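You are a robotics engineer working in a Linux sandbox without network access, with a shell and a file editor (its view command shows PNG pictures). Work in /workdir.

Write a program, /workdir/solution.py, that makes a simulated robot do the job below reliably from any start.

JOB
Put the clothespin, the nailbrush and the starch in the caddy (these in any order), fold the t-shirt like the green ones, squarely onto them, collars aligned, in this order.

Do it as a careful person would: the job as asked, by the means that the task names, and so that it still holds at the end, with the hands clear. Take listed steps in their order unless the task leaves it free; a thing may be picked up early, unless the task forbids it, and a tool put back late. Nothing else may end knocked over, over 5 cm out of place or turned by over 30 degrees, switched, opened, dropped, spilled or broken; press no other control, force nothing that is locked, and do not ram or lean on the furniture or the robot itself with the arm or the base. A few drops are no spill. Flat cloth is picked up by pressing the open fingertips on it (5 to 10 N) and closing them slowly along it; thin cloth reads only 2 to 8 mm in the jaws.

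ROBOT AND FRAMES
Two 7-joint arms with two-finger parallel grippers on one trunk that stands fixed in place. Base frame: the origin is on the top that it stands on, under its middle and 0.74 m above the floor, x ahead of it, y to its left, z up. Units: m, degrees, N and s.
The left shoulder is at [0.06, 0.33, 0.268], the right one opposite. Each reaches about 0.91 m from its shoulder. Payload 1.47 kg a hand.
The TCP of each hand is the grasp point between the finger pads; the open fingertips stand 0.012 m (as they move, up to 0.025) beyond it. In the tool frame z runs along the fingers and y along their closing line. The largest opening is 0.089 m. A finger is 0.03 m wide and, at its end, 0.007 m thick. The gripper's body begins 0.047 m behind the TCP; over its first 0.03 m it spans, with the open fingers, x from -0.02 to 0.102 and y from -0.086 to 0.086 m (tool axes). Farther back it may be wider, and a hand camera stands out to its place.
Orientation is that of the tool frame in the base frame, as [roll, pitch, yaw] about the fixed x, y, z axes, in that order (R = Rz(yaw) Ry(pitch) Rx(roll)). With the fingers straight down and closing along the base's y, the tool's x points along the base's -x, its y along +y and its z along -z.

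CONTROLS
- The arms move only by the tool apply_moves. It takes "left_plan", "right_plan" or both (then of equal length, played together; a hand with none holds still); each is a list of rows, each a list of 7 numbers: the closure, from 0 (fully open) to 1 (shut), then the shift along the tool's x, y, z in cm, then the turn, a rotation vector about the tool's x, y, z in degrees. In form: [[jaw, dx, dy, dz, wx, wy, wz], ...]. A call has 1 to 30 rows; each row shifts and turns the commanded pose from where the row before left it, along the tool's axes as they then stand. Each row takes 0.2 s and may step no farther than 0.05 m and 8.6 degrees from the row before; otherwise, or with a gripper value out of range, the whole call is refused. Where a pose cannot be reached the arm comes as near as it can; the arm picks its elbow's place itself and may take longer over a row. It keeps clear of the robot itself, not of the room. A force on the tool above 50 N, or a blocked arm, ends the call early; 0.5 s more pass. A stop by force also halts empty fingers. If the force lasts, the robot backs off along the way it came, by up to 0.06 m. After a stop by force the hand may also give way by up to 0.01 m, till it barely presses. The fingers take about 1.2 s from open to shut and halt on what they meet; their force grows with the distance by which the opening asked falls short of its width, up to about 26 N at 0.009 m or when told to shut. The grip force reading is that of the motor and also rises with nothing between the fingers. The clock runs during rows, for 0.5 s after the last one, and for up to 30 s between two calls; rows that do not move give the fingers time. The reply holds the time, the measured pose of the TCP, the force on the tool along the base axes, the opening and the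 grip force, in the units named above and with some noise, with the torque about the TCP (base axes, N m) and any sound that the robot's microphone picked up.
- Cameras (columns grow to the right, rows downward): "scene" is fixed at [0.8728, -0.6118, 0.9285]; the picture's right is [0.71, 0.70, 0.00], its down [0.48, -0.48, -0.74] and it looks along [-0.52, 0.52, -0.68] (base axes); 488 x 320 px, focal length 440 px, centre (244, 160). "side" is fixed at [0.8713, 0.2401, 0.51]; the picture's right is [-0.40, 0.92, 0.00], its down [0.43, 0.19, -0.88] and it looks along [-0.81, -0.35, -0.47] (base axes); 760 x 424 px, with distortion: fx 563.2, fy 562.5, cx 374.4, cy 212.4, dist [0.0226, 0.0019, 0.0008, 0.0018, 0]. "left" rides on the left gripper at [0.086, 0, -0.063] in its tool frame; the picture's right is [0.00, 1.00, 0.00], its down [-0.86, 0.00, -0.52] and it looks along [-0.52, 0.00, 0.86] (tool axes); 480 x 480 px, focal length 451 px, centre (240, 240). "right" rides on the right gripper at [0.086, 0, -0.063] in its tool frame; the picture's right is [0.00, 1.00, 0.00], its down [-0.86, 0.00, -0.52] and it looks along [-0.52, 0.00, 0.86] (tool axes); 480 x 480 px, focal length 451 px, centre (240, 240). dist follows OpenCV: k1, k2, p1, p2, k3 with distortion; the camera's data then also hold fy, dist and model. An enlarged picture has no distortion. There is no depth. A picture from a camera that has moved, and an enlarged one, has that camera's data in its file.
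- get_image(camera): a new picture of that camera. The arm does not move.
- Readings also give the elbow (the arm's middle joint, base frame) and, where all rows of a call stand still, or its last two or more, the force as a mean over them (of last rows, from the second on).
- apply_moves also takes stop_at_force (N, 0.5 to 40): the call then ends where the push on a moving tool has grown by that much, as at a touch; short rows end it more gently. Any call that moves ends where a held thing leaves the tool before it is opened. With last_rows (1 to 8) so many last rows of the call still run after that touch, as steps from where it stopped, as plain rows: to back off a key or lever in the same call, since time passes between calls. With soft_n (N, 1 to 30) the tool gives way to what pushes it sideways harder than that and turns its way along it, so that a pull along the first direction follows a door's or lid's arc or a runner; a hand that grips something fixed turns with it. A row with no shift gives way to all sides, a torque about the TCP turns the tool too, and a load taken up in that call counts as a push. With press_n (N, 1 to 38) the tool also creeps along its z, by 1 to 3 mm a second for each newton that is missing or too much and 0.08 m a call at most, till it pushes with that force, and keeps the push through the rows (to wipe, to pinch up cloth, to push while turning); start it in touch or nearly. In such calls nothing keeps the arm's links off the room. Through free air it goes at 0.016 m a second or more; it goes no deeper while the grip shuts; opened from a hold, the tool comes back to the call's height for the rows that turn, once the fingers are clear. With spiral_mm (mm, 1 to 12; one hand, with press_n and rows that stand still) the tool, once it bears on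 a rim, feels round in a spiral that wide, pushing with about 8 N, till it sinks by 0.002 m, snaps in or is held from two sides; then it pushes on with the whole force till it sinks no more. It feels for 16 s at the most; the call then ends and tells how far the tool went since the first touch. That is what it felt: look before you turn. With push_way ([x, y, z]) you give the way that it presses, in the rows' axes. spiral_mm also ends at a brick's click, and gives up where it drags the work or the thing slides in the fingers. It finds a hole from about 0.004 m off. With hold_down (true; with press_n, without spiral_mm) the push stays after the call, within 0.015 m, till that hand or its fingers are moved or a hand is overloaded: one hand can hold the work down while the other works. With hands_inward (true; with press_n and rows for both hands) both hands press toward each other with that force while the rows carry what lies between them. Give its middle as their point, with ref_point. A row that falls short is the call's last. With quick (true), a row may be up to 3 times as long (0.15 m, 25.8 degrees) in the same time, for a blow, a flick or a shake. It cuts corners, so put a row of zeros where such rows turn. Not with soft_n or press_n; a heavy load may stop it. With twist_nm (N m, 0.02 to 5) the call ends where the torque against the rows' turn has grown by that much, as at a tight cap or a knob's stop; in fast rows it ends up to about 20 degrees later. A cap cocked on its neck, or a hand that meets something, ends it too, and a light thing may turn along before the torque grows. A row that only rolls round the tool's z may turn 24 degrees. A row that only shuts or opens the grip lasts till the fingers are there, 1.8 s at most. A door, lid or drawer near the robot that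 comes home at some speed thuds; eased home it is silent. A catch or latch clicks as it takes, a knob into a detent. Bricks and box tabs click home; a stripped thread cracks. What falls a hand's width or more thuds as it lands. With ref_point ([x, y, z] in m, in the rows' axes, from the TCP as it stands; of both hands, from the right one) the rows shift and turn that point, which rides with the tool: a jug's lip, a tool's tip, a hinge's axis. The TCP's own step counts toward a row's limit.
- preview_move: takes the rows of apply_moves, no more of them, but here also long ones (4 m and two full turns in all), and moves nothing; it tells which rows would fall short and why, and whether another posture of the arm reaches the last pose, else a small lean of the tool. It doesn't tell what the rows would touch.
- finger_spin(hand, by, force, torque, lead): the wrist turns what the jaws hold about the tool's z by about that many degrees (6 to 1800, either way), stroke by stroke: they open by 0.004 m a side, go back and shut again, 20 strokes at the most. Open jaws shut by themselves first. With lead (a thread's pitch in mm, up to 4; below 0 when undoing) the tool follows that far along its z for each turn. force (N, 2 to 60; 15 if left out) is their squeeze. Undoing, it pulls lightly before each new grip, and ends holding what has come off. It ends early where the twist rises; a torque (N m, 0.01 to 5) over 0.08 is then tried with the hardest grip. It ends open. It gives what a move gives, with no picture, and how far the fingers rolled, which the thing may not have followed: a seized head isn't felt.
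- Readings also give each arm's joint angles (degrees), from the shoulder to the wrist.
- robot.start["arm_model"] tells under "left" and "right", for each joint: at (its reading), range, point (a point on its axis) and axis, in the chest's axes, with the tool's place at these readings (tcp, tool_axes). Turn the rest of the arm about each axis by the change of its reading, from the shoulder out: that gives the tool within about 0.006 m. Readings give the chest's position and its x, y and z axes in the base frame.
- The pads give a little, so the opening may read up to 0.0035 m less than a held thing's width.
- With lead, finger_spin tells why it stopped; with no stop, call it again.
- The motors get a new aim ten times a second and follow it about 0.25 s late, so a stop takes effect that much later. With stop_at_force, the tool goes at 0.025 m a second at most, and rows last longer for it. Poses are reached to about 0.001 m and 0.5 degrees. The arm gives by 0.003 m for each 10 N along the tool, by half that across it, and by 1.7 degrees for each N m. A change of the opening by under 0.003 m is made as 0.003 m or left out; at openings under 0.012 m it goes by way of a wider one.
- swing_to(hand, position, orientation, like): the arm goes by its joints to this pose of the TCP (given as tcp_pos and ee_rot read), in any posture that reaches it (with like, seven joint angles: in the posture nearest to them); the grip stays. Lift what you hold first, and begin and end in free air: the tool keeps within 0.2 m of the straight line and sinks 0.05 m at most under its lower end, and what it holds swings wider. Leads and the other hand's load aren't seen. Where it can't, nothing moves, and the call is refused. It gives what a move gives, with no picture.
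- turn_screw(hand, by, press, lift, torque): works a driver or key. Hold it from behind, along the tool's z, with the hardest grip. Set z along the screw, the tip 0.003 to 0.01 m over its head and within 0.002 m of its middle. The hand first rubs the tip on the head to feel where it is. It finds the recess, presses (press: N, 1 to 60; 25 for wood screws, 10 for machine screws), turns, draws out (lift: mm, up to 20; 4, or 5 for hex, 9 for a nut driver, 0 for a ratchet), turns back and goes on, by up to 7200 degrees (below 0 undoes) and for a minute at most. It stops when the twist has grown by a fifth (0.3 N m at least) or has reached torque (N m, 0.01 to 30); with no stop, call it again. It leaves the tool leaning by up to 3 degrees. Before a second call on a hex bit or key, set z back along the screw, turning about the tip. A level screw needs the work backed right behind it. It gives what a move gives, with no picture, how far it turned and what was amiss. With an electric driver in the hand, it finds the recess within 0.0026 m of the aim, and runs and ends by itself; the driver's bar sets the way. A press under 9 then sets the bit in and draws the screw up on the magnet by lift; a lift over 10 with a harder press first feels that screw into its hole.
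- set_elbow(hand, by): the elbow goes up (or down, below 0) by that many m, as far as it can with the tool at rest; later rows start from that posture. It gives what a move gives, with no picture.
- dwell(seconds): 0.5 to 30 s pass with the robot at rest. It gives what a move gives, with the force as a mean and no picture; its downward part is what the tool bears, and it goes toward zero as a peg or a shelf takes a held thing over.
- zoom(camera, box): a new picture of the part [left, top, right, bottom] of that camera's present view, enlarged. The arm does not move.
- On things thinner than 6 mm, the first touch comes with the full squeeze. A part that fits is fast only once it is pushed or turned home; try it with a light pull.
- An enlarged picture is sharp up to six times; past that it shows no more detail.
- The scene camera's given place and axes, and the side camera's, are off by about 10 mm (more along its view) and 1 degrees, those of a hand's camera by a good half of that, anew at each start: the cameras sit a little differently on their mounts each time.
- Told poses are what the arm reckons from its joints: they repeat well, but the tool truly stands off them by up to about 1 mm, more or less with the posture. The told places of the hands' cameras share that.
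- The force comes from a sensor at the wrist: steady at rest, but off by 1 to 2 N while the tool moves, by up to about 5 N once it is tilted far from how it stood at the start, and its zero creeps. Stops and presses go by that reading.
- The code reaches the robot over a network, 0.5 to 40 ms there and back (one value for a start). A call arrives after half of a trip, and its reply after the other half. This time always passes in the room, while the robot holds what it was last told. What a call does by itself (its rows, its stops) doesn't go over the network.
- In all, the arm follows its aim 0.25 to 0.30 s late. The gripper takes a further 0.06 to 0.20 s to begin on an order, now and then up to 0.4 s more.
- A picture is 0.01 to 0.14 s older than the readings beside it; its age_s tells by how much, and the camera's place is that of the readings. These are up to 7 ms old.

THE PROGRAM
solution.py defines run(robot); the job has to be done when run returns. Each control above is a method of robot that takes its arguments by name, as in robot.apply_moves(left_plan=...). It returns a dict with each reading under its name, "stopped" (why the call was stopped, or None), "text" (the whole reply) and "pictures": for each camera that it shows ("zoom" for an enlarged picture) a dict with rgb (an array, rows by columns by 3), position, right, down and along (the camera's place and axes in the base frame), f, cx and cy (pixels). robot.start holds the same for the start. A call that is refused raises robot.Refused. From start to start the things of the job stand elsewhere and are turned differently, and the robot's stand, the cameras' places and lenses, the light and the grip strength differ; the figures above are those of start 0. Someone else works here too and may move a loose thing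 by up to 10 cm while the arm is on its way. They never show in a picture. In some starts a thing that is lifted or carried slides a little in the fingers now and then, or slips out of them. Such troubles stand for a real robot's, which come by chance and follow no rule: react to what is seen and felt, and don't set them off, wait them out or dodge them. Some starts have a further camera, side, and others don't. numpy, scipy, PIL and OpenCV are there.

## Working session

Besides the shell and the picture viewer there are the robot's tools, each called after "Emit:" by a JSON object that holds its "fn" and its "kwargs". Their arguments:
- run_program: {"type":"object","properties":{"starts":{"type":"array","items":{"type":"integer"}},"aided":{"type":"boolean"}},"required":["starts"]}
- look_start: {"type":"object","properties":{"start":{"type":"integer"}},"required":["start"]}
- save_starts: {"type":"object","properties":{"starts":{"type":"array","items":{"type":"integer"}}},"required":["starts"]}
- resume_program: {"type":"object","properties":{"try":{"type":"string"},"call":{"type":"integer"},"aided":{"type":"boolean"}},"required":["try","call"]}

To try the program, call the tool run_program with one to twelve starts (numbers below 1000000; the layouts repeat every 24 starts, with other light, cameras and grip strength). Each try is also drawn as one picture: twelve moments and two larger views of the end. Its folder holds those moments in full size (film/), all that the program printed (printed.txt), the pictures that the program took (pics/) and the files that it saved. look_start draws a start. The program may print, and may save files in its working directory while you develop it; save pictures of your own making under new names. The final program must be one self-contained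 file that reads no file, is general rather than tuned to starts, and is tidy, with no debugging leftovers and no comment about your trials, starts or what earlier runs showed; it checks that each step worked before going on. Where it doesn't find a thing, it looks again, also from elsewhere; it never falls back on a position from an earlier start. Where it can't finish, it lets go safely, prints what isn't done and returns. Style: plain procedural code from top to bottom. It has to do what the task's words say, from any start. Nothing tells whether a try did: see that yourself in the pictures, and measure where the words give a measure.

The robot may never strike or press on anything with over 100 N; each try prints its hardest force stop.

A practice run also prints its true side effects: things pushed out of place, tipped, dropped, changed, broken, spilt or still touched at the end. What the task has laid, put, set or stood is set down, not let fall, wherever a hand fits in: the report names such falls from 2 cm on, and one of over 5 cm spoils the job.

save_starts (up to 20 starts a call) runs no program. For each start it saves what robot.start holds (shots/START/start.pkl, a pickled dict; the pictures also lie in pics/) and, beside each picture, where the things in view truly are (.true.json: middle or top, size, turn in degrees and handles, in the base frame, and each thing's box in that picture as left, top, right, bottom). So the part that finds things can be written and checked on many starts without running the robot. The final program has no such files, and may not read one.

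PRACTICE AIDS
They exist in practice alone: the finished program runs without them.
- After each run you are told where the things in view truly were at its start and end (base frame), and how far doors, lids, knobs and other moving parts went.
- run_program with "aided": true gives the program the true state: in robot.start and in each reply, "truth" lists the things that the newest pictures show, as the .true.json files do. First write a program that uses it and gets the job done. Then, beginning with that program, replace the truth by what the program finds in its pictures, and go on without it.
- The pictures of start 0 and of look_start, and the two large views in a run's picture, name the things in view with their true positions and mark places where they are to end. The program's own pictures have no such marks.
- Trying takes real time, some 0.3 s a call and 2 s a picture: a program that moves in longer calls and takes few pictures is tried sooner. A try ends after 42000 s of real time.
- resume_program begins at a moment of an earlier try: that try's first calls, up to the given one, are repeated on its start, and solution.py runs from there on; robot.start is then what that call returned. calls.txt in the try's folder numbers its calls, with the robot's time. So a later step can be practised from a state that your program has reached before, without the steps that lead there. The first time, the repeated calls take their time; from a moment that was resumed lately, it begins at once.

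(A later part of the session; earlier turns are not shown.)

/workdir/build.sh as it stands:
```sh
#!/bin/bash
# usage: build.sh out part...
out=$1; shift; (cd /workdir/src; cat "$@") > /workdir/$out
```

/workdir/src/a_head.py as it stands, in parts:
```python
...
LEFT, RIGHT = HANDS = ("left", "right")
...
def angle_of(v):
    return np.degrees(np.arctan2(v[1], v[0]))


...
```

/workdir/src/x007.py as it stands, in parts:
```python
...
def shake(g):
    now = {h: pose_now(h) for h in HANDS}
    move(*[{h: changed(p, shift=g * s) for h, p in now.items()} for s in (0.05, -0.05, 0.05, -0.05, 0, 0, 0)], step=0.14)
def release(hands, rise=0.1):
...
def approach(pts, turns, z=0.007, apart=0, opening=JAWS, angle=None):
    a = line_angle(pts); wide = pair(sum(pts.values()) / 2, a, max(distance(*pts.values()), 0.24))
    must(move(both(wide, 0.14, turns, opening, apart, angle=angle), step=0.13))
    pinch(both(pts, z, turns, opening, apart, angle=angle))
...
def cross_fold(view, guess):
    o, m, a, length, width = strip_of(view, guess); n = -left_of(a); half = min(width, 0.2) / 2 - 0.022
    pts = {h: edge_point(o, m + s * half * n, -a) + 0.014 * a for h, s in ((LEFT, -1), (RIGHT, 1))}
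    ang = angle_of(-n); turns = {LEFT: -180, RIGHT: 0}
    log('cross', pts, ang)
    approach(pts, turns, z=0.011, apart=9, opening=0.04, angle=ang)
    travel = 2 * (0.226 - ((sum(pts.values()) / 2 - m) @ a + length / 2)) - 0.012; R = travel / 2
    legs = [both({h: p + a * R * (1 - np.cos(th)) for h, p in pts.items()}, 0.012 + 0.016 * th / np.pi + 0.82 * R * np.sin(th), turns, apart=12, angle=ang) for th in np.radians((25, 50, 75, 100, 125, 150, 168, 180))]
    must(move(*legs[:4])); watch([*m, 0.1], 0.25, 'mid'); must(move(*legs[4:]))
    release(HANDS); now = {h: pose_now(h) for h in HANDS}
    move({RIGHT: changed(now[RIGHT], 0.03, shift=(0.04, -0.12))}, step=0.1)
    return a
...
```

View /workdir/view/layouts.png

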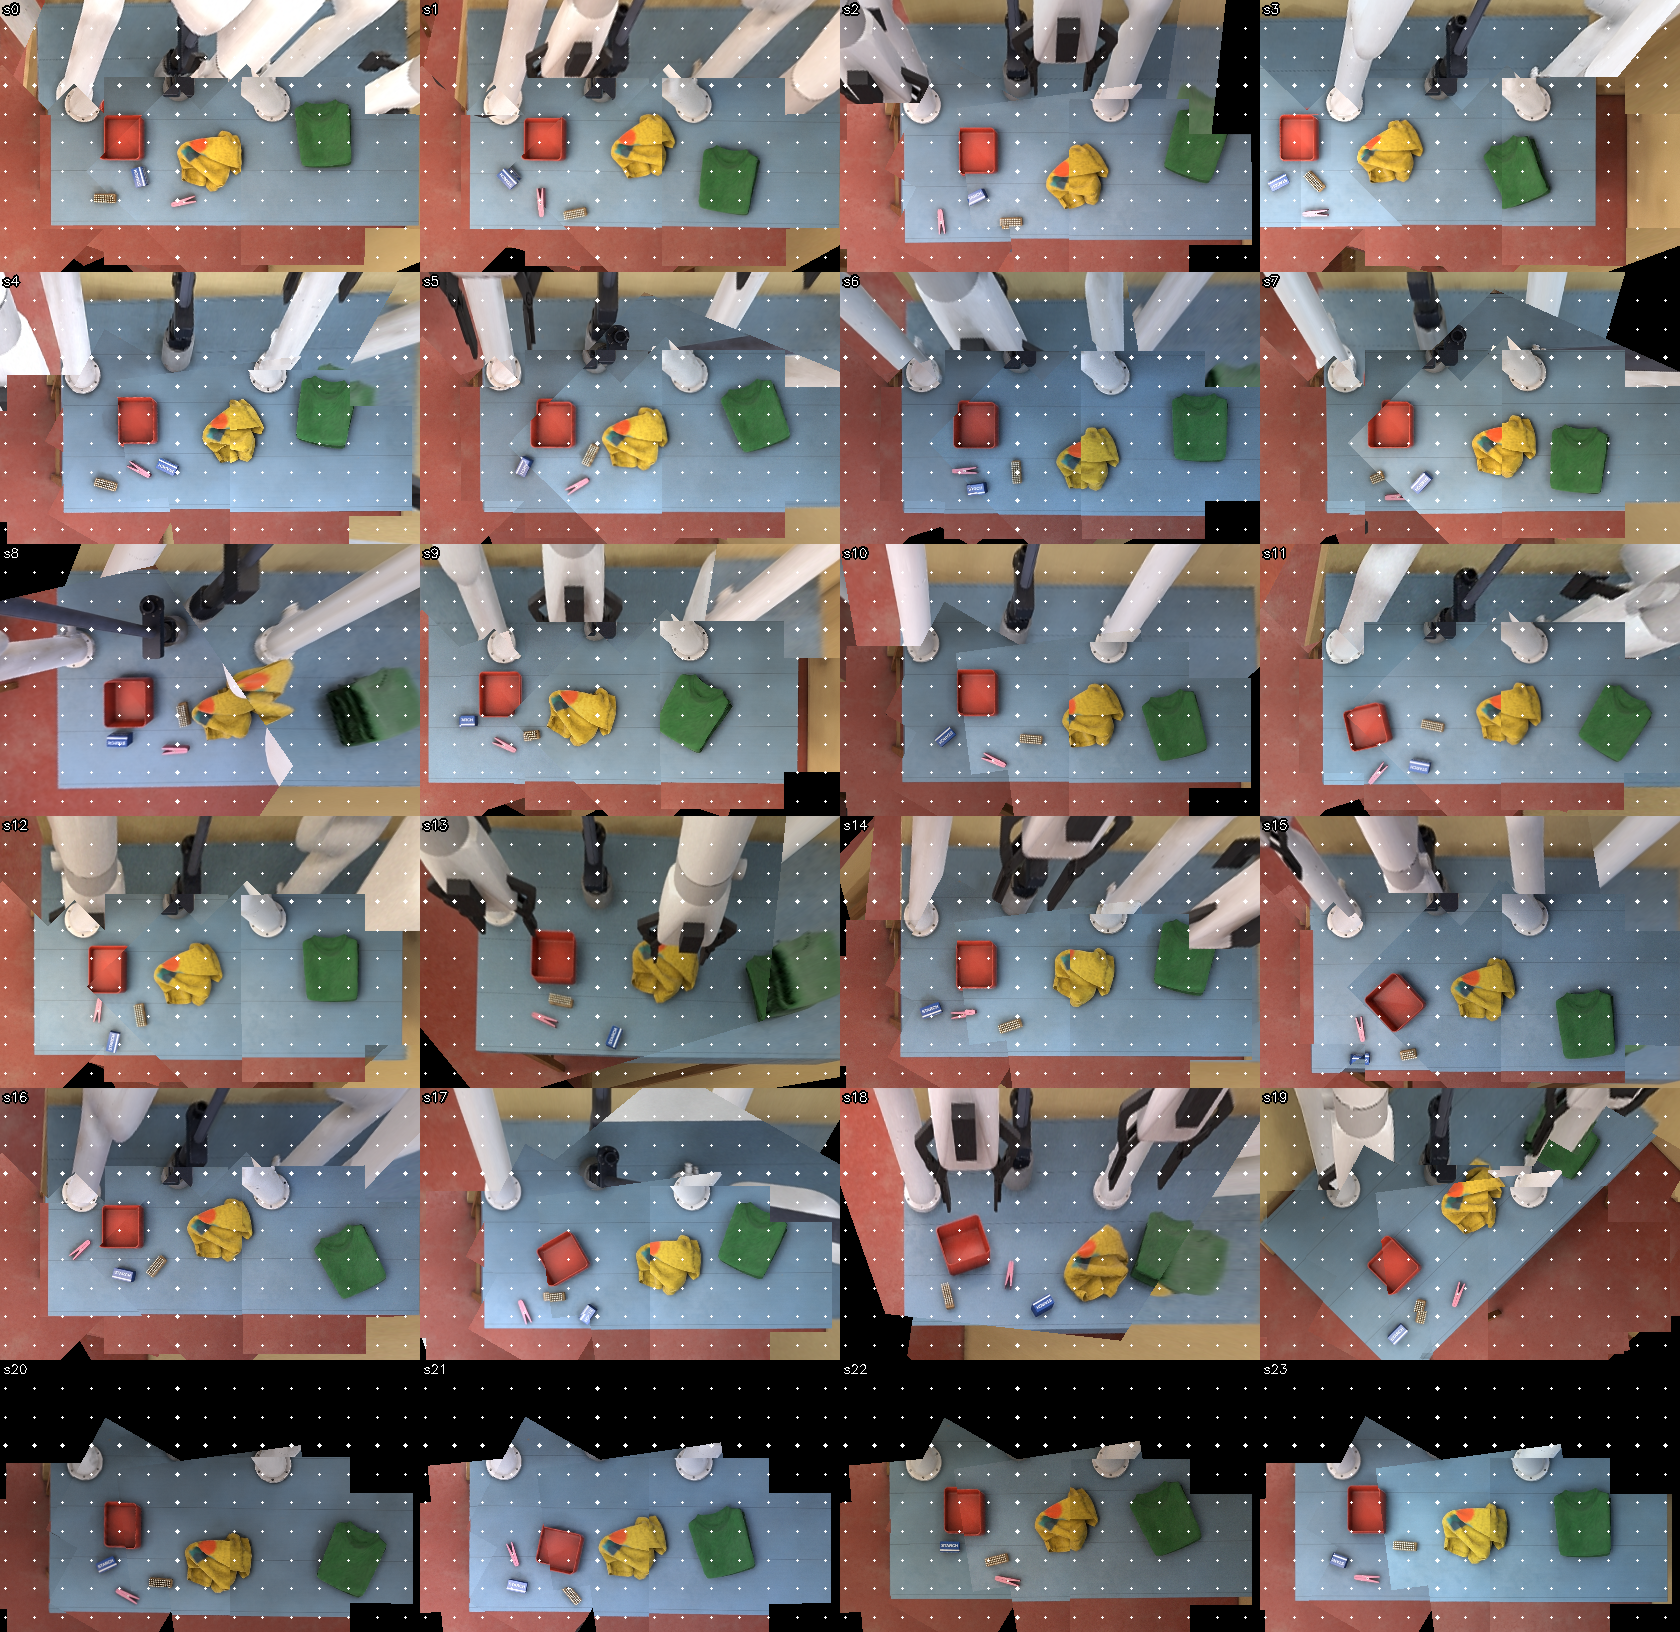

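```bash
cd /workdir && python3 - <<'E'
p='src/x007.py'; s=open(p).read()
s=s.replace("for s in (0.05, -0.05, 0.05, -0.05, 0, 0, 0)]","for s in (0.1, 0, 0.1, 0, 0, 0, 0)]")
s=s.replace("ang = angle_of(-n); turns = {LEFT: -180, RIGHT: 0}","ang = angle_of(-n); turns = {LEFT: -150, RIGHT: 0}")
s=s.replace("approach(pts, turns, z=0.011, apart=9, opening=0.04, angle=ang)","approach(pts, turns, z=0.011, apart=12, opening=0.04, angle=ang)")
s=s.replace("turns, apart=12, angle=ang) for th","turns, apart=15, angle=ang) for th")
open(p,'w').write(s)
E
./build.sh solution.py a_head.py b_move.py c_see.py d_items.py dev.py x007.py && python3 /tmp/m7.py 12 40 68 84 112 140 | grep -v elbow
```

```text
12
  WARN cross near left cam mast (np.float64(0.014), array([0.16, 0.  , 0.07]))
  WARN cross J7 left (-170, array([0.28, 0.36, 0.11]))
  t 128
40
  WARN cross near left cam pole (np.float64(0.001), array([0.09, 0.01, 0.16]))
  WARN cross near left cam mast (np.float64(-0.001), array([0.12, 0.  , 0.1 ]))
  WARN cross arms hand fore (np.float64(0.02), ([0.22, 0.21, 0.2], [0.36, 0.17, 0.2]))
  WARN cross J7 left (-170, array([0.26, 0.34, 0.13]))
  WARN cross arms hand wrist (np.float64(0.028), ([0.23, 0.25, 0.19], [0.37, 0.21, 0.19]))
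  t 150
68
  t 134
84
  WARN cross near left cam mast (np.float64(0.014), array([0.16, 0.  , 0.07]))
  WARN cross J7 left (-170, array([0.28, 0.36, 0.11]))
  t 149
112
  WARN cross near left cam pole (np.float64(0.001), array([0.09, 0.01, 0.16]))
  WARN cross near left cam mast (np.float64(-0.001), array([0.12, 0.  , 0.1 ]))
  WARN cross arms hand fore (np.float64(0.02), ([0.22, 0.21, 0.2], [0.36, 0.17, 0.2]))
  WARN cross J7 left (-170, array([0.26, 0.34, 0.13]))
  WARN cross arms hand wrist (np.float64(0.028), ([0.23, 0.25, 0.19], [0.37, 0.21, 0.19]))
  t 131
140
  t 145
```

```bash
cd /workdir && sed -i 's/turns = {LEFT: -150, RIGHT: 0}/turns = {LEFT: -115, RIGHT: 0}/' src/x007.py && ./build.sh solution.py a_head.py b_move.py c_see.py d_items.py dev.py x007.py && python3 /tmp/m7.py 12 40 68 | grep -v elbow
```

```text
12
  t 128
40
  WARN cross arms hand fore (np.float64(0.02), ([0.22, 0.21, 0.2], [0.36, 0.17, 0.2]))
  WARN cross arms hand wrist (np.float64(0.028), ([0.23, 0.25, 0.19], [0.37, 0.21, 0.19]))
  t 150
68
  t 133
```

Emit:
{"fn": "run_program", "kwargs": {"starts": [20,36,64,92,108,136,156,188,208,228,260,280], "aided": true}}

```text
start 20: the program ran to its end; ended at 95 s after 234 calls; force stops 0; side effects: line tee is still touched; picture: runs/007_start20/film.png
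truly, at the start (base frame, m): clothespin middle [0.528, -0.174, 0.008], turned 64.0 degrees; line caddy top [0.285, -0.185, 0.004], turned 90.0 degrees; nailbrush middle [0.475, -0.047, 0.012], turned 86.0 degrees; starch middle [0.421, -0.247, 0.013], turned 115.0 degrees; yellow t-shirt middle [0.396, 0.157, 0.024], its own corners (two of the hem, then the upper outer ends) [[0.397, 0.126, 0.001], [0.413, 0.145, 0.001], [0.384, 0.21, 0.001], [0.471, 0.124, 0.007]], the middle of its top edge [0.337, 0.17, 0.01], 23% lying open; caddy middle [0.285, -0.185, 0.021], turned 90.0 degrees
truly, at the end (base frame, m): clothespin middle [0.265, -0.157, 0.012], turned 0.0 degrees; line caddy top [0.285, -0.185, 0.004], turned 90.0 degrees; nailbrush middle [0.261, -0.211, 0.016], turned 0.0 degrees; starch middle [0.421, -0.247, 0.013], turned 115.0 degrees; yellow t-shirt middle [0.445, 0.202, 0.269], its own corners (two of the hem, then the upper outer ends) [[0.508, 0.244, 0.228], [0.398, 0.207, 0.069], [0.468, 0.138, 0.069], [0.472, 0.208, 0.425]], the middle of its top edge [0.46, 0.236, 0.251], 12% lying open; folded green t-shirt middle [0.381, 0.601, 0.031], turned 66.0 degrees; folded green t-shirt middle [0.387, 0.603, 0.01], turned 64.0 degrees

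start 36: the program ran to its end; ended at 191 s after 145 calls; force stops 0; side effects: none; picture: runs/007_start36/film.png
truly, at the start (base frame, m): clothespin middle [0.377, -0.276, 0.008], turned -8.0 degrees; line caddy top [0.235, -0.235, 0.004], turned 90.0 degrees; nailbrush middle [0.384, -0.117, 0.012], turned 10.0 degrees; starch middle [0.486, -0.223, 0.013], turned 167.0 degrees; yellow t-shirt middle [0.241, 0.055, 0.024], its own corners (two of the hem, then the upper outer ends) [[0.253, 0.026, 0.001], [0.261, 0.05, 0.001], [0.21, 0.099, 0.001], [0.324, 0.052, 0.007]], the middle of its top edge [0.181, 0.045, 0.01], 23% lying open; caddy middle [0.235, -0.235, 0.021], turned 90.0 degrees
truly, at the end (base frame, m): clothespin middle [0.377, -0.276, 0.008], turned -8.0 degrees; line caddy top [0.235, -0.235, 0.004], turned 90.0 degrees; nailbrush middle [0.212, -0.26, 0.016], turned 0.0 degrees; starch middle [0.283, -0.234, 0.017], turned 90.0 degrees; yellow t-shirt middle [0.257, 0.299, 0.026], its own corners (two of the hem, then the upper outer ends) [[0.37, 0.401, 0.003], [0.295, 0.369, 0.002], [0.172, 0.187, 0.009], [0.187, 0.244, 0.009]], the middle of its top edge [0.25, 0.284, 0.013], 26% lying open; folded green t-shirt middle [0.228, 0.548, 0.031], turned 92.0 degrees; folded green t-shirt middle [0.228, 0.556, 0.01], turned 89.0 degrees; caddy middle [0.235, -0.235, 0.021], turned 90.0 degrees

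start 64: the program ran to its end; ended at 106 s after 95 calls; force stops 0; side effects: line tee is still touched; picture: runs/007_start64/film.png
truly, at the start (base frame, m): clothespin middle [0.255, -0.331, 0.008], turned -47.0 degrees; line caddy top [0.185, -0.185, 0.004], turned 90.0 degrees; nailbrush middle [0.321, -0.07, 0.012], turned -39.0 degrees; starch middle [0.351, -0.18, 0.013], turned 78.0 degrees; yellow t-shirt middle [0.19, 0.16, 0.024], its own corners (two of the hem, then the upper outer ends) [[0.199, 0.131, 0.001], [0.21, 0.154, 0.001], [0.164, 0.208, 0.001], [0.272, 0.149, 0.007]], the middle of its top edge [0.13, 0.157, 0.01], 24% lying open; caddy middle [0.185, -0.185, 0.021], turned 90.0 degrees
truly, at the end (base frame, m): clothespin middle [0.169, -0.156, 0.012], turned -1.0 degrees; line caddy top [0.186, -0.185, 0.004], turned 90.0 degrees; nailbrush middle [0.162, -0.212, 0.016], turned 0.0 degrees; starch middle [0.235, -0.185, 0.017], turned 90.0 degrees; yellow t-shirt middle [0.337, -0.048, 0.084], its own corners (two of the hem, then the upper outer ends) [[0.356, 0.098, 0.002], [0.249, -0.078, 0.017], [0.308, -0.039, 0.181], [0.4, 0.056, 0.001]], the middle of its top edge [0.256, -0.109, 0.047], 21% lying open; caddy middle [0.186, -0.185, 0.021], turned 90.0 degrees; folded green t-shirt middle [0.298, 0.602, 0.031], turned 117.0 degrees; folded green t-shirt middle [0.296, 0.614, 0.01], turned 115.0 degrees

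start 92: the program ran to its end; ended at 121 s after 108 calls; force stops 0; side effects: none; picture: runs/007_start92/film.png
truly, at the start (base frame, m): clothespin middle [0.528, -0.174, 0.008], turned 64.0 degrees; line caddy top [0.285, -0.185, 0.004], turned 90.0 degrees; nailbrush middle [0.475, -0.047, 0.012], turned 86.0 degrees; starch middle [0.421, -0.247, 0.013], turned 115.0 degrees; yellow t-shirt middle [0.396, 0.157, 0.024], its own corners (two of the hem, then the upper outer ends) [[0.397, 0.126, 0.001], [0.413, 0.145, 0.001], [0.384, 0.21, 0.001], [0.471, 0.124, 0.007]], the middle of its top edge [0.337, 0.17, 0.01], 23% lying open; caddy middle [0.285, -0.185, 0.021], turned 90.0 degrees
truly, at the end (base frame, m): clothespin middle [0.266, -0.155, 0.012], turned -1.0 degrees; line caddy top [0.285, -0.185, 0.004], turned 90.0 degrees; nailbrush middle [0.259, -0.21, 0.016], turned -1.0 degrees; starch middle [0.421, -0.247, 0.013], turned 115.0 degrees; yellow t-shirt middle [0.3, 0.078, 0.01], its own corners (two of the hem, then the upper outer ends) [[0.507, 0.132, 0.002], [0.321, -0.088, 0.002], [0.252, -0.104, 0.012], [0.374, 0.303, 0.009]], the middle of its top edge [0.335, 0.052, 0.006], 51% lying open; caddy middle [0.285, -0.185, 0.021], turned 90.0 degrees

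start 108: the program ran to its end; ended at 91 s after 86 calls; force stops 0; side effects: line tee is still touched; picture: runs/007_start108/film.png
truly, at the start (base frame, m): clothespin middle [0.377, -0.276, 0.008], turned -8.0 degrees; line caddy top [0.235, -0.235, 0.004], turned 90.0 degrees; nailbrush middle [0.384, -0.117, 0.012], turned 10.0 degrees; starch middle [0.486, -0.223, 0.013], turned 167.0 degrees; yellow t-shirt middle [0.241, 0.054, 0.024], its own corners (two of the hem, then the upper outer ends) [[0.253, 0.026, 0.001], [0.262, 0.05, 0.001], [0.21, 0.099, 0.001], [0.324, 0.052, 0.007]], the middle of its top edge [0.181, 0.045, 0.01], 23% lying open
truly, at the end (base frame, m): clothespin middle [0.377, -0.276, 0.008], turned -8.0 degrees; line caddy top [0.235, -0.235, 0.004], turned 90.0 degrees; nailbrush middle [0.212, -0.26, 0.016], turned 0.0 degrees; starch middle [0.286, -0.234, 0.017], turned 90.0 degrees; yellow t-shirt middle [0.367, -0.033, 0.083], its own corners (two of the hem, then the upper outer ends) [[0.397, 0.101, 0.002], [0.299, -0.052, 0.01], [0.34, -0.026, 0.171], [0.437, 0.074, 0.001]], the middle of its top edge [0.311, -0.109, 0.04], 20% lying open; caddy middle [0.235, -0.235, 0.021], turned 90.0 degrees; folded green t-shirt middle [0.228, 0.548, 0.031], turned 92.0 degrees; folded green t-shirt middle [0.229, 0.556, 0.01], turned 89.0 degrees

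start 136: the program ran to its end; ended at 201 s after 146 calls; force stops 0; side effects: none; picture: runs/007_start136/film.png
truly, at the start (base frame, m): clothespin middle [0.255, -0.331, 0.008], turned -47.0 degrees; line caddy top [0.185, -0.185, 0.004], turned 90.0 degrees; nailbrush middle [0.321, -0.07, 0.012], turned -39.0 degrees; starch middle [0.351, -0.18, 0.013], turned 78.0 degrees; yellow t-shirt middle [0.19, 0.16, 0.024], its own corners (two of the hem, then the upper outer ends) [[0.199, 0.131, 0.001], [0.21, 0.154, 0.001], [0.164, 0.208, 0.001], [0.272, 0.149, 0.007]], the middle of its top edge [0.13, 0.157, 0.01], 24% lying open; caddy middle [0.185, -0.185, 0.021], turned 90.0 degrees
truly, at the end (base frame, m): clothespin middle [0.169, -0.155, 0.012], turned -2.0 degrees; line caddy top [0.185, -0.185, 0.004], turned 90.0 degrees; nailbrush middle [0.163, -0.209, 0.016], turned 0.0 degrees; starch middle [0.236, -0.184, 0.017], turned 90.0 degrees; yellow t-shirt middle [0.339, 0.567, 0.058], its own corners (two of the hem, then the upper outer ends) [[0.298, 0.437, 0.002], [0.266, 0.533, 0.043], [0.466, 0.554, 0.029], [0.383, 0.577, 0.054]], the middle of its top edge [0.347, 0.519, 0.014], 22% lying open; folded green t-shirt middle [0.298, 0.602, 0.031], turned 117.0 degrees; folded green t-shirt middle [0.296, 0.614, 0.01], turned 115.0 degrees; caddy middle [0.185, -0.185, 0.021], turned 90.0 degrees

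start 156: the program ran to its end; ended at 161 s after 117 calls; force stops 0; side effects: none; picture: runs/007_start156/film.png
truly, at the start (base frame, m): clothespin middle [0.377, -0.276, 0.008], turned -8.0 degrees; line caddy top [0.235, -0.235, 0.004], turned 90.0 degrees; nailbrush middle [0.384, -0.117, 0.012], turned 10.0 degrees; starch middle [0.486, -0.223, 0.013], turned 167.0 degrees; yellow t-shirt middle [0.241, 0.055, 0.024], its own corners (two of the hem, then the upper outer ends) [[0.253, 0.026, 0.001], [0.261, 0.05, 0.001], [0.21, 0.099, 0.001], [0.324, 0.052, 0.007]], the middle of its top edge [0.181, 0.045, 0.01], 23% lying open; caddy middle [0.235, -0.235, 0.021], turned 90.0 degrees
truly, at the end (base frame, m): clothespin middle [0.377, -0.276, 0.008], turned -8.0 degrees; line caddy top [0.235, -0.235, 0.004], turned 90.0 degrees; nailbrush middle [0.21, -0.26, 0.016], turned 0.0 degrees; starch middle [0.28, -0.234, 0.017], turned 90.0 degrees; yellow t-shirt middle [0.17, 0.168, 0.02], its own corners (two of the hem, then the upper outer ends) [[0.283, 0.309, 0.014], [0.317, 0.278, 0.016], [0.041, 0.132, 0.017], [0.17, 0.122, 0.048]], the middle of its top edge [0.132, 0.083, 0.031], 29% lying open; folded green t-shirt middle [0.228, 0.548, 0.031], turned 92.0 degrees; caddy middle [0.235, -0.235, 0.021], turned 90.0 degrees; folded green t-shirt middle [0.228, 0.556, 0.01], turned 89.0 degrees

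start 188: the program ran to its end; ended at 13 s after 15 calls; force stops 0; side effects: none; picture: runs/007_start188/film.png
truly, at the start (base frame, m): clothespin middle [0.528, -0.174, 0.008], turned 64.0 degrees; line caddy top [0.285, -0.185, 0.004], turned 90.0 degrees; nailbrush middle [0.475, -0.047, 0.012], turned 86.0 degrees; starch middle [0.421, -0.247, 0.013], turned 115.0 degrees; yellow t-shirt middle [0.396, 0.157, 0.024], its own corners (two of the hem, then the upper outer ends) [[0.397, 0.126, 0.001], [0.413, 0.145, 0.001], [0.384, 0.21, 0.001], [0.471, 0.124, 0.007]], the middle of its top edge [0.337, 0.17, 0.01], 23% lying open; caddy middle [0.285, -0.185, 0.021], turned 90.0 degrees
truly, at the end (base frame, m): clothespin middle [0.528, -0.174, 0.008], turned 64.0 degrees; line caddy top [0.285, -0.185, 0.004], turned 90.0 degrees; nailbrush middle [0.475, -0.047, 0.012], turned 86.0 degrees; starch middle [0.421, -0.247, 0.013], turned 115.0 degrees; yellow t-shirt middle [0.396, 0.157, 0.024], its own corners (two of the hem, then the upper outer ends) [[0.397, 0.126, 0.001], [0.413, 0.145, 0.001], [0.384, 0.21, 0.001], [0.471, 0.124, 0.007]], the middle of its top edge [0.337, 0.17, 0.01], 23% lying open; caddy middle [0.285, -0.185, 0.021], turned 90.0 degrees; folded green t-shirt middle [0.381, 0.601, 0.031], turned 66.0 degrees

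start 208: the program ran to its end; ended at 85 s after 79 calls; force stops 0; side effects: line tee is still touched; picture: runs/007_start208/film.png
truly, at the start (base frame, m): clothespin middle [0.255, -0.331, 0.008], turned -47.0 degrees; line caddy top [0.185, -0.185, 0.004], turned 90.0 degrees; nailbrush middle [0.321, -0.07, 0.012], turned -39.0 degrees; starch middle [0.351, -0.18, 0.013], turned 78.0 degrees; yellow t-shirt middle [0.19, 0.16, 0.024], its own corners (two of the hem, then the upper outer ends) [[0.199, 0.131, 0.001], [0.21, 0.154, 0.001], [0.164, 0.208, 0.001], [0.272, 0.149, 0.007]], the middle of its top edge [0.13, 0.157, 0.01], 24% lying open; caddy middle [0.185, -0.185, 0.021], turned 90.0 degrees
truly, at the end (base frame, m): clothespin middle [0.169, -0.155, 0.012], turned -2.0 degrees; line caddy top [0.186, -0.185, 0.004], turned 90.0 degrees; nailbrush middle [0.163, -0.209, 0.016], turned -1.0 degrees; starch middle [0.236, -0.183, 0.017], turned 90.0 degrees; yellow t-shirt middle [0.337, -0.034, 0.086], its own corners (two of the hem, then the upper outer ends) [[0.344, 0.08, 0.002], [0.267, -0.041, 0.016], [0.319, -0.033, 0.182], [0.406, 0.064, 0.001]], the middle of its top edge [0.28, -0.103, 0.043], 19% lying open; caddy middle [0.186, -0.185, 0.021], turned 90.0 degrees; folded green t-shirt middle [0.298, 0.602, 0.031], turned 117.0 degrees; folded green t-shirt middle [0.296, 0.614, 0.01], turned 115.0 degrees

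start 228: the program ran to its end; ended at 228 s after 150 calls; force stops 0; side effects: none; picture: runs/007_start228/film.png
truly, at the start (base frame, m): clothespin middle [0.377, -0.276, 0.008], turned -8.0 degrees; line caddy top [0.235, -0.235, 0.004], turned 90.0 degrees; nailbrush middle [0.384, -0.117, 0.012], turned 10.0 degrees; starch middle [0.486, -0.223, 0.013], turned 167.0 degrees; yellow t-shirt middle [0.241, 0.054, 0.024], its own corners (two of the hem, then the upper outer ends) [[0.253, 0.026, 0.001], [0.262, 0.05, 0.001], [0.21, 0.099, 0.001], [0.324, 0.052, 0.007]], the middle of its top edge [0.181, 0.045, 0.01], 23% lying open; caddy middle [0.235, -0.235, 0.021], turned 90.0 degrees
truly, at the end (base frame, m): clothespin middle [0.377, -0.276, 0.008], turned -8.0 degrees; line caddy top [0.235, -0.235, 0.004], turned 90.0 degrees; nailbrush middle [0.212, -0.258, 0.016], turned 0.0 degrees; starch middle [0.285, -0.232, 0.017], turned 90.0 degrees; yellow t-shirt middle [0.204, 0.571, 0.042], its own corners (two of the hem, then the upper outer ends) [[0.058, 0.554, 0.002], [0.089, 0.501, 0.019], [0.39, 0.504, 0.009], [0.105, 0.606, 0.003]], the middle of its top edge [0.316, 0.538, 0.043], 35% lying open; folded green t-shirt middle [0.228, 0.548, 0.031], turned 92.0 degrees; folded green t-shirt middle [0.229, 0.556, 0.01], turned 89.0 degrees; caddy middle [0.235, -0.235, 0.021], turned 90.0 degrees

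start 260: the program ran to its end; ended at 88 s after 75 calls; force stops 0; side effects: line tee is still touched; picture: runs/007_start260/film.png
truly, at the start (base frame, m): clothespin middle [0.528, -0.174, 0.008], turned 64.0 degrees; line caddy top [0.285, -0.185, 0.004], turned 90.0 degrees; nailbrush middle [0.475, -0.047, 0.012], turned 86.0 degrees; starch middle [0.421, -0.247, 0.013], turned 115.0 degrees; yellow t-shirt middle [0.396, 0.157, 0.024], its own corners (two of the hem, then the upper outer ends) [[0.397, 0.126, 0.001], [0.413, 0.145, 0.001], [0.384, 0.21, 0.001], [0.471, 0.124, 0.007]], the middle of its top edge [0.337, 0.17, 0.01], 23% lying open; caddy middle [0.285, -0.185, 0.021], turned 90.0 degrees
truly, at the end (base frame, m): clothespin middle [0.262, -0.159, 0.012], turned 1.0 degrees; line caddy top [0.285, -0.185, 0.004], turned 90.0 degrees; nailbrush middle [0.258, -0.208, 0.016], turned 0.0 degrees; starch middle [0.331, -0.185, 0.017], turned 90.0 degrees; yellow t-shirt middle [0.437, 0.229, 0.274], its own corners (two of the hem, then the upper outer ends) [[0.417, 0.293, 0.233], [0.434, 0.175, 0.073], [0.469, 0.268, 0.071], [0.471, 0.221, 0.442]], the middle of its top edge [0.402, 0.24, 0.261], 10% lying open; folded green t-shirt middle [0.381, 0.601, 0.031], turned 66.0 degrees; folded green t-shirt middle [0.387, 0.603, 0.01], turned 64.0 degrees

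start 280: the program ran to its end; ended at 93 s after 79 calls; force stops 0; side effects: line tee is still touched; picture: runs/007_start280/film.png
truly, at the start (base frame, m): clothespin middle [0.255, -0.331, 0.008], turned -47.0 degrees; line caddy top [0.185, -0.185, 0.004], turned 90.0 degrees; nailbrush middle [0.321, -0.07, 0.012], turned -39.0 degrees; starch middle [0.351, -0.18, 0.013], turned 78.0 degrees; yellow t-shirt middle [0.19, 0.16, 0.024], its own corners (two of the hem, then the upper outer ends) [[0.199, 0.131, 0.001], [0.21, 0.154, 0.001], [0.164, 0.208, 0.001], [0.272, 0.149, 0.007]], the middle of its top edge [0.13, 0.157, 0.01], 24% lying open; caddy middle [0.185, -0.185, 0.021], turned 90.0 degrees
truly, at the end (base frame, m): clothespin middle [0.169, -0.156, 0.012], turned -1.0 degrees; line caddy top [0.185, -0.185, 0.004], turned 90.0 degrees; nailbrush middle [0.162, -0.212, 0.016], turned 0.0 degrees; starch middle [0.235, -0.186, 0.017], turned 90.0 degrees; yellow t-shirt middle [0.314, 0.283, 0.088], its own corners (two of the hem, then the upper outer ends) [[0.344, 0.171, 0.002], [0.346, 0.345, 0.006], [0.313, 0.274, 0.172], [0.309, 0.161, 0.001]], the middle of its top edge [0.319, 0.35, 0.042], 18% lying open; folded green t-shirt middle [0.298, 0.602, 0.031], turned 117.0 degrees; caddy middle [0.185, -0.185, 0.021], turned 90.0 degrees; folded green t-shirt middle [0.296, 0.614, 0.01], turned 115.0 degrees
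```

```bash
cd /workdir; for s in 20 64 108 188 208 260 280 92; do echo "=== $s"; grep -v '^scan' runs/007_start$s/log.txt | tail -14 | cut -c1-420; done
```

```text
=== 20
  [tail] rows 3 t 92.4 real 560 r [0.453, 0.059, 0.002] [309, 0, 0] F[-0.7, -0.1, 5.8] o0.004 g6.0 e0.33 
  [tail] rows 7 t 95.1 real 127 r [0.443, 0.203, 0.487] [277, 21, 31] F[0.8, 0.2, -0.2] o0.0036 g5.4 e0.22  right hand out of reach, approached as far as the arm can: row 7 (row 7: joint 1 at its end (1 is at the shoulder); short by 0.071 m and 10.0 degrees)
Traceback (most recent call last):
  File "solution.py", line 668, in run
    tag('heap'); first_lay(RIGHT if k % 2 == 0 else LEFT, shirt_outline(look_over(), 0.008))
                 ~~~~~~~~~^^^^^^^^^^^^^^^^^^^^^^^^^^^^^^^^^^^^^^^^^^^^^^^^^^^^^^^^^^^^^^^^^^
  File "solution.py", line 551, in first_lay
    must(move({first: changed(low, 0.15, 0)}, {first: pose_at(first, a, 0.56, y, 0)}, step=0.1))
    ~~~~^^^^^^^^^^^^^^^^^^^^^^^^^^^^^^^^^^^^^^^^^^^^^^^^^^^^^^^^^^^^^^^^^^^^^^^^^^^^^^^^^^^^^^^^
  File "solution.py", line 507, in must
    if not ok and 'short by' in state['readings']['text']: raise NotDone('short')
                                                           ^^^^^^^^^^^^^^^^^^^^^^
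<run_path>.NotDone: short

=== 64
  [tail] rows 6 t 95.4 real 9 l [0.401, 0.448, 0.221] [120, 0, 0] F[-0.5, -0.1, -0.2] o0.0887 g0.0 e-0.00 r [0.213, 0.246, 0.133] [197, 0, 0] F[0.0, -0.1, 0.0] o0.0337 g0.1 e0.14 
  [tail] rows 3 t 97.3 real 46 r [0.211, 0.246, 0.012] [197, 0, 0] F[0.1, -0.1, -0.1] o0.0337 g0.0 e0.16 
  [tail] rows 3 t 99.9 real 280 r [0.212, 0.248, 0.003] [197, 0, 0] F[-0.7, 0.1, 5.9] o0.0044 g26.9 e0.16 
  [tail] rows 8 t 102.0 real 251 r [0.389, 0.229, 0.558] [270, 22, 36] F[0.4, 0.3, -0.5] o0.0041 g27.1 e0.12 
  [tail] rows 12 t 105.9 real 248 l [0.389, 0.31, 0.299] [90, 0, -31] F[-0.7, 0.2, 0.2] o0.0887 g0.0 e-0.03 r [0.308, -0.039, 0.239] [270, 0, 15] F[0.4, 0.3, -0.2] o0.0041 g26.5 e-0.02 
Traceback (most recent call last):
  File "solution.py", line 668, in run
    tag('heap'); first_lay(RIGHT if k % 2 == 0 else LEFT, shirt_outline(look_over(), 0.008))
                 ~~~~~~~~~^^^^^^^^^^^^^^^^^^^^^^^^^^^^^^^^^^^^^^^^^^^^^^^^^^^^^^^^^^^^^^^^^^
  File "solution.py", line 555, in first_lay
    o = shirt_outline(look(second)); way = unit(a - b); tip = o[np.argmax(o @ way)]
                                                                          ~~^~~~~
ValueError: matmul: Input operand 0 does not have enough dimensions (has 0, gufunc core with signature (n?,k),(k,m?)->(n?,m?) requires 1)

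=== 108
  [tail] rows 5 t 81.8 real 9 l [0.4, 0.45, 0.22] [120, 0, 0] F[0.3, 0.4, 0.5] o0.0888 g0.0 e-0.00 r [0.252, 0.143, 0.133] [202, 0, 0] F[-0.1, -0.2, -0.1] o0.0336 g0.1 e0.14 
  [tail] rows 3 t 83.1 real 43 r [0.253, 0.143, 0.012] [202, 0, 0] F[0.1, 0.0, 0.2] o0.0336 g0.1 e0.19 
  [tail] rows 3 t 85.5 real 186 r [0.253, 0.145, 0.004] [202, 0, 0] F[-0.4, 0.5, 5.4] o0.004 g27.4 e0.19 
  [tail] rows 8 t 87.8 real 284 r [0.417, 0.228, 0.559] [270, 25, 38] F[0.5, 0.2, -0.3] o0.004 g27.4 e0.13 
  [tail] rows 12 t 91.1 real 243 l [0.419, 0.308, 0.3] [90, 0, -31] F[0.6, 0.1, 0.6] o0.0888 g0.1 e0.00 r [0.341, -0.041, 0.239] [270, 0, 15] F[0.3, 0.1, 0.1] o0.0036 g27.7 e-0.02 
Traceback (most recent call last):
  File "solution.py", line 668, in run
    tag('heap'); first_lay(RIGHT if k % 2 == 0 else LEFT, shirt_outline(look_over(), 0.008))
                 ~~~~~~~~~^^^^^^^^^^^^^^^^^^^^^^^^^^^^^^^^^^^^^^^^^^^^^^^^^^^^^^^^^^^^^^^^^^
  File "solution.py", line 555, in first_lay
    o = shirt_outline(look(second)); way = unit(a - b); tip = o[np.argmax(o @ way)]
                                                                          ~~^~~~~
ValueError: matmul: Input operand 0 does not have enough dimensions (has 0, gufunc core with signature (n?,k),(k,m?)->(n?,m?) requires 1)

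=== 188
  [survey] rows 11 t 9.1 real 14 l [0.392, 0.075, 0.26] [90, 0, 0] F[-0.1, 0.0, 0.2] o0.0888 g0.0 e0.04 r [0.379, -0.282, 0.26] [90, 0, 0] F[0.2, 0.0, -0.1] o0.0888 g0.0 e-0.04 
  [survey] rows 5 t 11.0 real 11 l [0.473, 0.157, 0.26] [180, 0, 0] F[-0.1, -0.1, 0.5] o0.0888 g0.1 e0.08 r [0.46, -0.2, 0.26] [180, 0, 0] F[-0.5, -0.2, 0.1] o0.0888 g0.0 e0.06 
  [survey] rows 5 t 12.9 real 12 l [0.393, 0.236, 0.26] [270, 0, 0] F[-0.1, -0.1, 0.2] o0.0888 g0.0 e-0.03 r [0.38, -0.12, 0.26] [270, 0, 0] F[0.1, -0.2, 0.0] o0.0888 g0.1 e0.03 
mount {'left': [-4.3, 0.4, -11.7, 0.3, -0.4, -0.1], 'right': [0.3, 10.0, -12.8, -0.8, -0.2, -0.0]} 324
caddy [ 0.2855 -0.1847] 0.1 0.0018205559572702645
Traceback (most recent call last):
  File "solution.py", line 662, in run
    tag('survey'); survey()
                   ~~~~~~^^
  File "solution.py", line 462, in survey
    state[name] = min(found, key=lambda f: f["misfit"])
                  ~~~^^^^^^^^^^^^^^^^^^^^^^^^^^^^^^^^^^
ValueError: min() iterable argument is empty

=== 208
  [tail] rows 6 t 75.1 real 13 l [0.4, 0.448, 0.219] [120, 0, 0] F[-0.2, 0.2, 0.4] o0.0887 g0.1 e-0.01 r [0.215, 0.248, 0.129] [199, 0, 0] F[0.4, 0.0, -0.1] o0.034 g0.1 e0.14 
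  [tail] rows 3 t 76.3 real 21 r [0.212, 0.249, 0.013] [200, 0, 0] F[0.4, -0.2, -0.2] o0.034 g0.5 e0.15 
  [tail] rows 3 t 78.9 real 200 r [0.212, 0.25, 0.004] [200, 0, 0] F[0.7, -0.6, 5.4] o0.0044 g28.4 e0.15 
  [tail] rows 8 t 81.1 real 269 r [0.392, 0.231, 0.556] [270, 21, 36] F[0.3, -0.2, -0.8] o0.0041 g27.4 e0.12 
  [tail] rows 12 t 84.9 real 283 l [0.39, 0.309, 0.3] [90, 0, -31] F[-0.6, 0.4, -1.6] o0.0887 g0.1 e-0.03 r [0.31, -0.039, 0.238] [270, 0, 15] F[0.7, 0.0, -0.3] o0.0041 g27.7 e-0.02 
Traceback (most recent call last):
  File "solution.py", line 668, in run
    tag('heap'); first_lay(RIGHT if k % 2 == 0 else LEFT, shirt_outline(look_over(), 0.008))
                 ~~~~~~~~~^^^^^^^^^^^^^^^^^^^^^^^^^^^^^^^^^^^^^^^^^^^^^^^^^^^^^^^^^^^^^^^^^^
  File "solution.py", line 555, in first_lay
    o = shirt_outline(look(second)); way = unit(a - b); tip = o[np.argmax(o @ way)]
                                                                          ~~^~~~~
ValueError: matmul: Input operand 0 does not have enough dimensions (has 0, gufunc core with signature (n?,k),(k,m?)->(n?,m?) requires 1)

=== 260
  [tail] rows 3 t 85.2 real 130 r [0.453, 0.06, 0.002] [308, 0, 1] F[-0.6, -0.2, 6.0] o0.0036 g27.8 e0.34 
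  [tail] rows 7 t 88.4 real 335 r [0.441, 0.204, 0.489] [277, 21, 31] F[-1.3, 0.6, -0.2] o0.0032 g28.2 e0.22  right hand out of reach, approached as far as the arm can: row 7 (row 7: joint 1 at its end (1 is at the shoulder); short by 0.07 m and 10.0 degrees)
Traceback (most recent call last):
  File "solution.py", line 668, in run
    tag('heap'); first_lay(RIGHT if k % 2 == 0 else LEFT, shirt_outline(look_over(), 0.008))
                 ~~~~~~~~~^^^^^^^^^^^^^^^^^^^^^^^^^^^^^^^^^^^^^^^^^^^^^^^^^^^^^^^^^^^^^^^^^^
  File "solution.py", line 551, in first_lay
    must(move({first: changed(low, 0.15, 0)}, {first: pose_at(first, a, 0.56, y, 0)}, step=0.1))
    ~~~~^^^^^^^^^^^^^^^^^^^^^^^^^^^^^^^^^^^^^^^^^^^^^^^^^^^^^^^^^^^^^^^^^^^^^^^^^^^^^^^^^^^^^^^^
  File "solution.py", line 507, in must
    if not ok and 'short by' in state['readings']['text']: raise NotDone('short')
                                                           ^^^^^^^^^^^^^^^^^^^^^^
<run_path>.NotDone: short

=== 280
  [tail] rows 8 t 80.3 real 11 l [0.213, 0.245, 0.132] [200, -5, 3] F[0.1, 0.0, -0.1] o0.0336 g0.1 e-0.19 r [0.399, -0.451, 0.22] [240, 0, 0] F[0.2, 0.2, 0.1] o0.0889 g0.1 e-0.02 
  [tail] rows 3 t 83.1 real 28 l [0.211, 0.245, 0.012] [200, -6, 3] F[0.3, -0.1, 0.3] o0.0336 g0.1 e0.06 
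  [tail] rows 3 t 85.8 real 262 l [0.211, 0.246, 0.003] [200, -5, 3] F[-0.2, -0.4, 6.7] o0.0035 g19.6 e0.06 
  [tail] rows 9 t 89.0 real 335 l [0.393, 0.029, 0.556] [90, 11, -10] F[0.2, 0.4, -0.5] o0.0032 g19.7 e0.21 
  [tail] rows 13 t 93.0 real 219 l [0.311, 0.3, 0.241] [90, -6, -14] F[0.3, 0.3, -0.2] o0.0032 g19.6 e0.14 r [0.39, -0.05, 0.299] [270, 0, 31] F[0.1, -0.4, 0.9] o0.0889 g0.2 e0.03 
Traceback (most recent call last):
  File "solution.py", line 668, in run
    tag('heap'); first_lay(RIGHT if k % 2 == 0 else LEFT, shirt_outline(look_over(), 0.008))
                 ~~~~~~~~~^^^^^^^^^^^^^^^^^^^^^^^^^^^^^^^^^^^^^^^^^^^^^^^^^^^^^^^^^^^^^^^^^^
  File "solution.py", line 555, in first_lay
    o = shirt_outline(look(second)); way = unit(a - b); tip = o[np.argmax(o @ way)]
                                                                          ~~^~~~~
ValueError: matmul: Input operand 0 does not have enough dimensions (has 0, gufunc core with signature (n?,k),(k,m?)->(n?,m?) requires 1)

=== 92
  [lay1] rows 1 t 111.0 real 79 l [0.65, 0.199, 0.38] [77, 6, -12] F[-0.2, -0.7, -0.5] o0.0036 g7.0 e0.21 r [0.571, -0.142, 0.379] [257, 2, 10] F[0.8, 0.7, -0.5] o0.006 g7.6 e0.24 
  [lay1] rows 1 t 111.8 real 63 l [0.654, 0.216, 0.38] [77, 6, -12] F[-0.6, -2.2, -0.3] o0.0036 g6.9 e0.22 r [0.568, -0.157, 0.381] [257, 2, 10] F[1.2, 2.3, -0.1] o0.006 g7.0 e0.24 
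span 0.3850000000000001 2.3952797971638096
  [lay1] rows 7 t 114.1 real 178 l [0.654, 0.217, 0.38] [77, 7, -12] F[-0.6, -1.8, -0.5] o0.0036 g6.9 e0.22 r [0.568, -0.158, 0.38] [257, 2, 10] F[0.9, 1.9, -0.5] o0.006 g7.6 e0.23 
  [lay1] rows 14 t 117.6 real 261 l [0.301, 0.291, 0.016] [77, -2, -10] F[0.3, -0.8, -0.4] o0.0036 g6.8 e0.02 r [0.218, -0.071, 0.017] [257, 2, 9] F[1.1, 0.4, 0.9] o0.006 g8.2 e0.18 
  [lay1] rows 4 t 119.4 real 85 l [0.302, 0.291, 0.116] [77, -2, -10] F[0.4, -0.4, 0.0] o0.0276 g0.0 e-0.09 r [0.218, -0.072, 0.117] [257, 2, 10] F[1.0, 0.4, 0.1] o0.0281 g0.1 e0.16 
  [s1] rows 4 t 120.8 real 5 l [0.351, 0.158, 0.5] [90, 0, -31] F[0.3, -1.2, 0.0] o0.0888 g0.1 e-0.02 r [0.4, -0.45, 0.219] [240, 0, 1] F[0.6, -0.3, 0.1] o0.0888 g0.1 e0.02 
truth ([[0.507, 0.132, 0.002], [0.321, -0.088, 0.002], [0.252, -0.104, 0.012], [0.374, 0.303, 0.009]], [0.335, 0.052, 0.006], 0.51, 0.037)
Traceback (most recent call last):
  File "solution.py", line 674, in run
    if not ok: raise NotDone('no side')
               ^^^^^^^^^^^^^^^^^^^^^^^^
<run_path>.NotDone: no side
```

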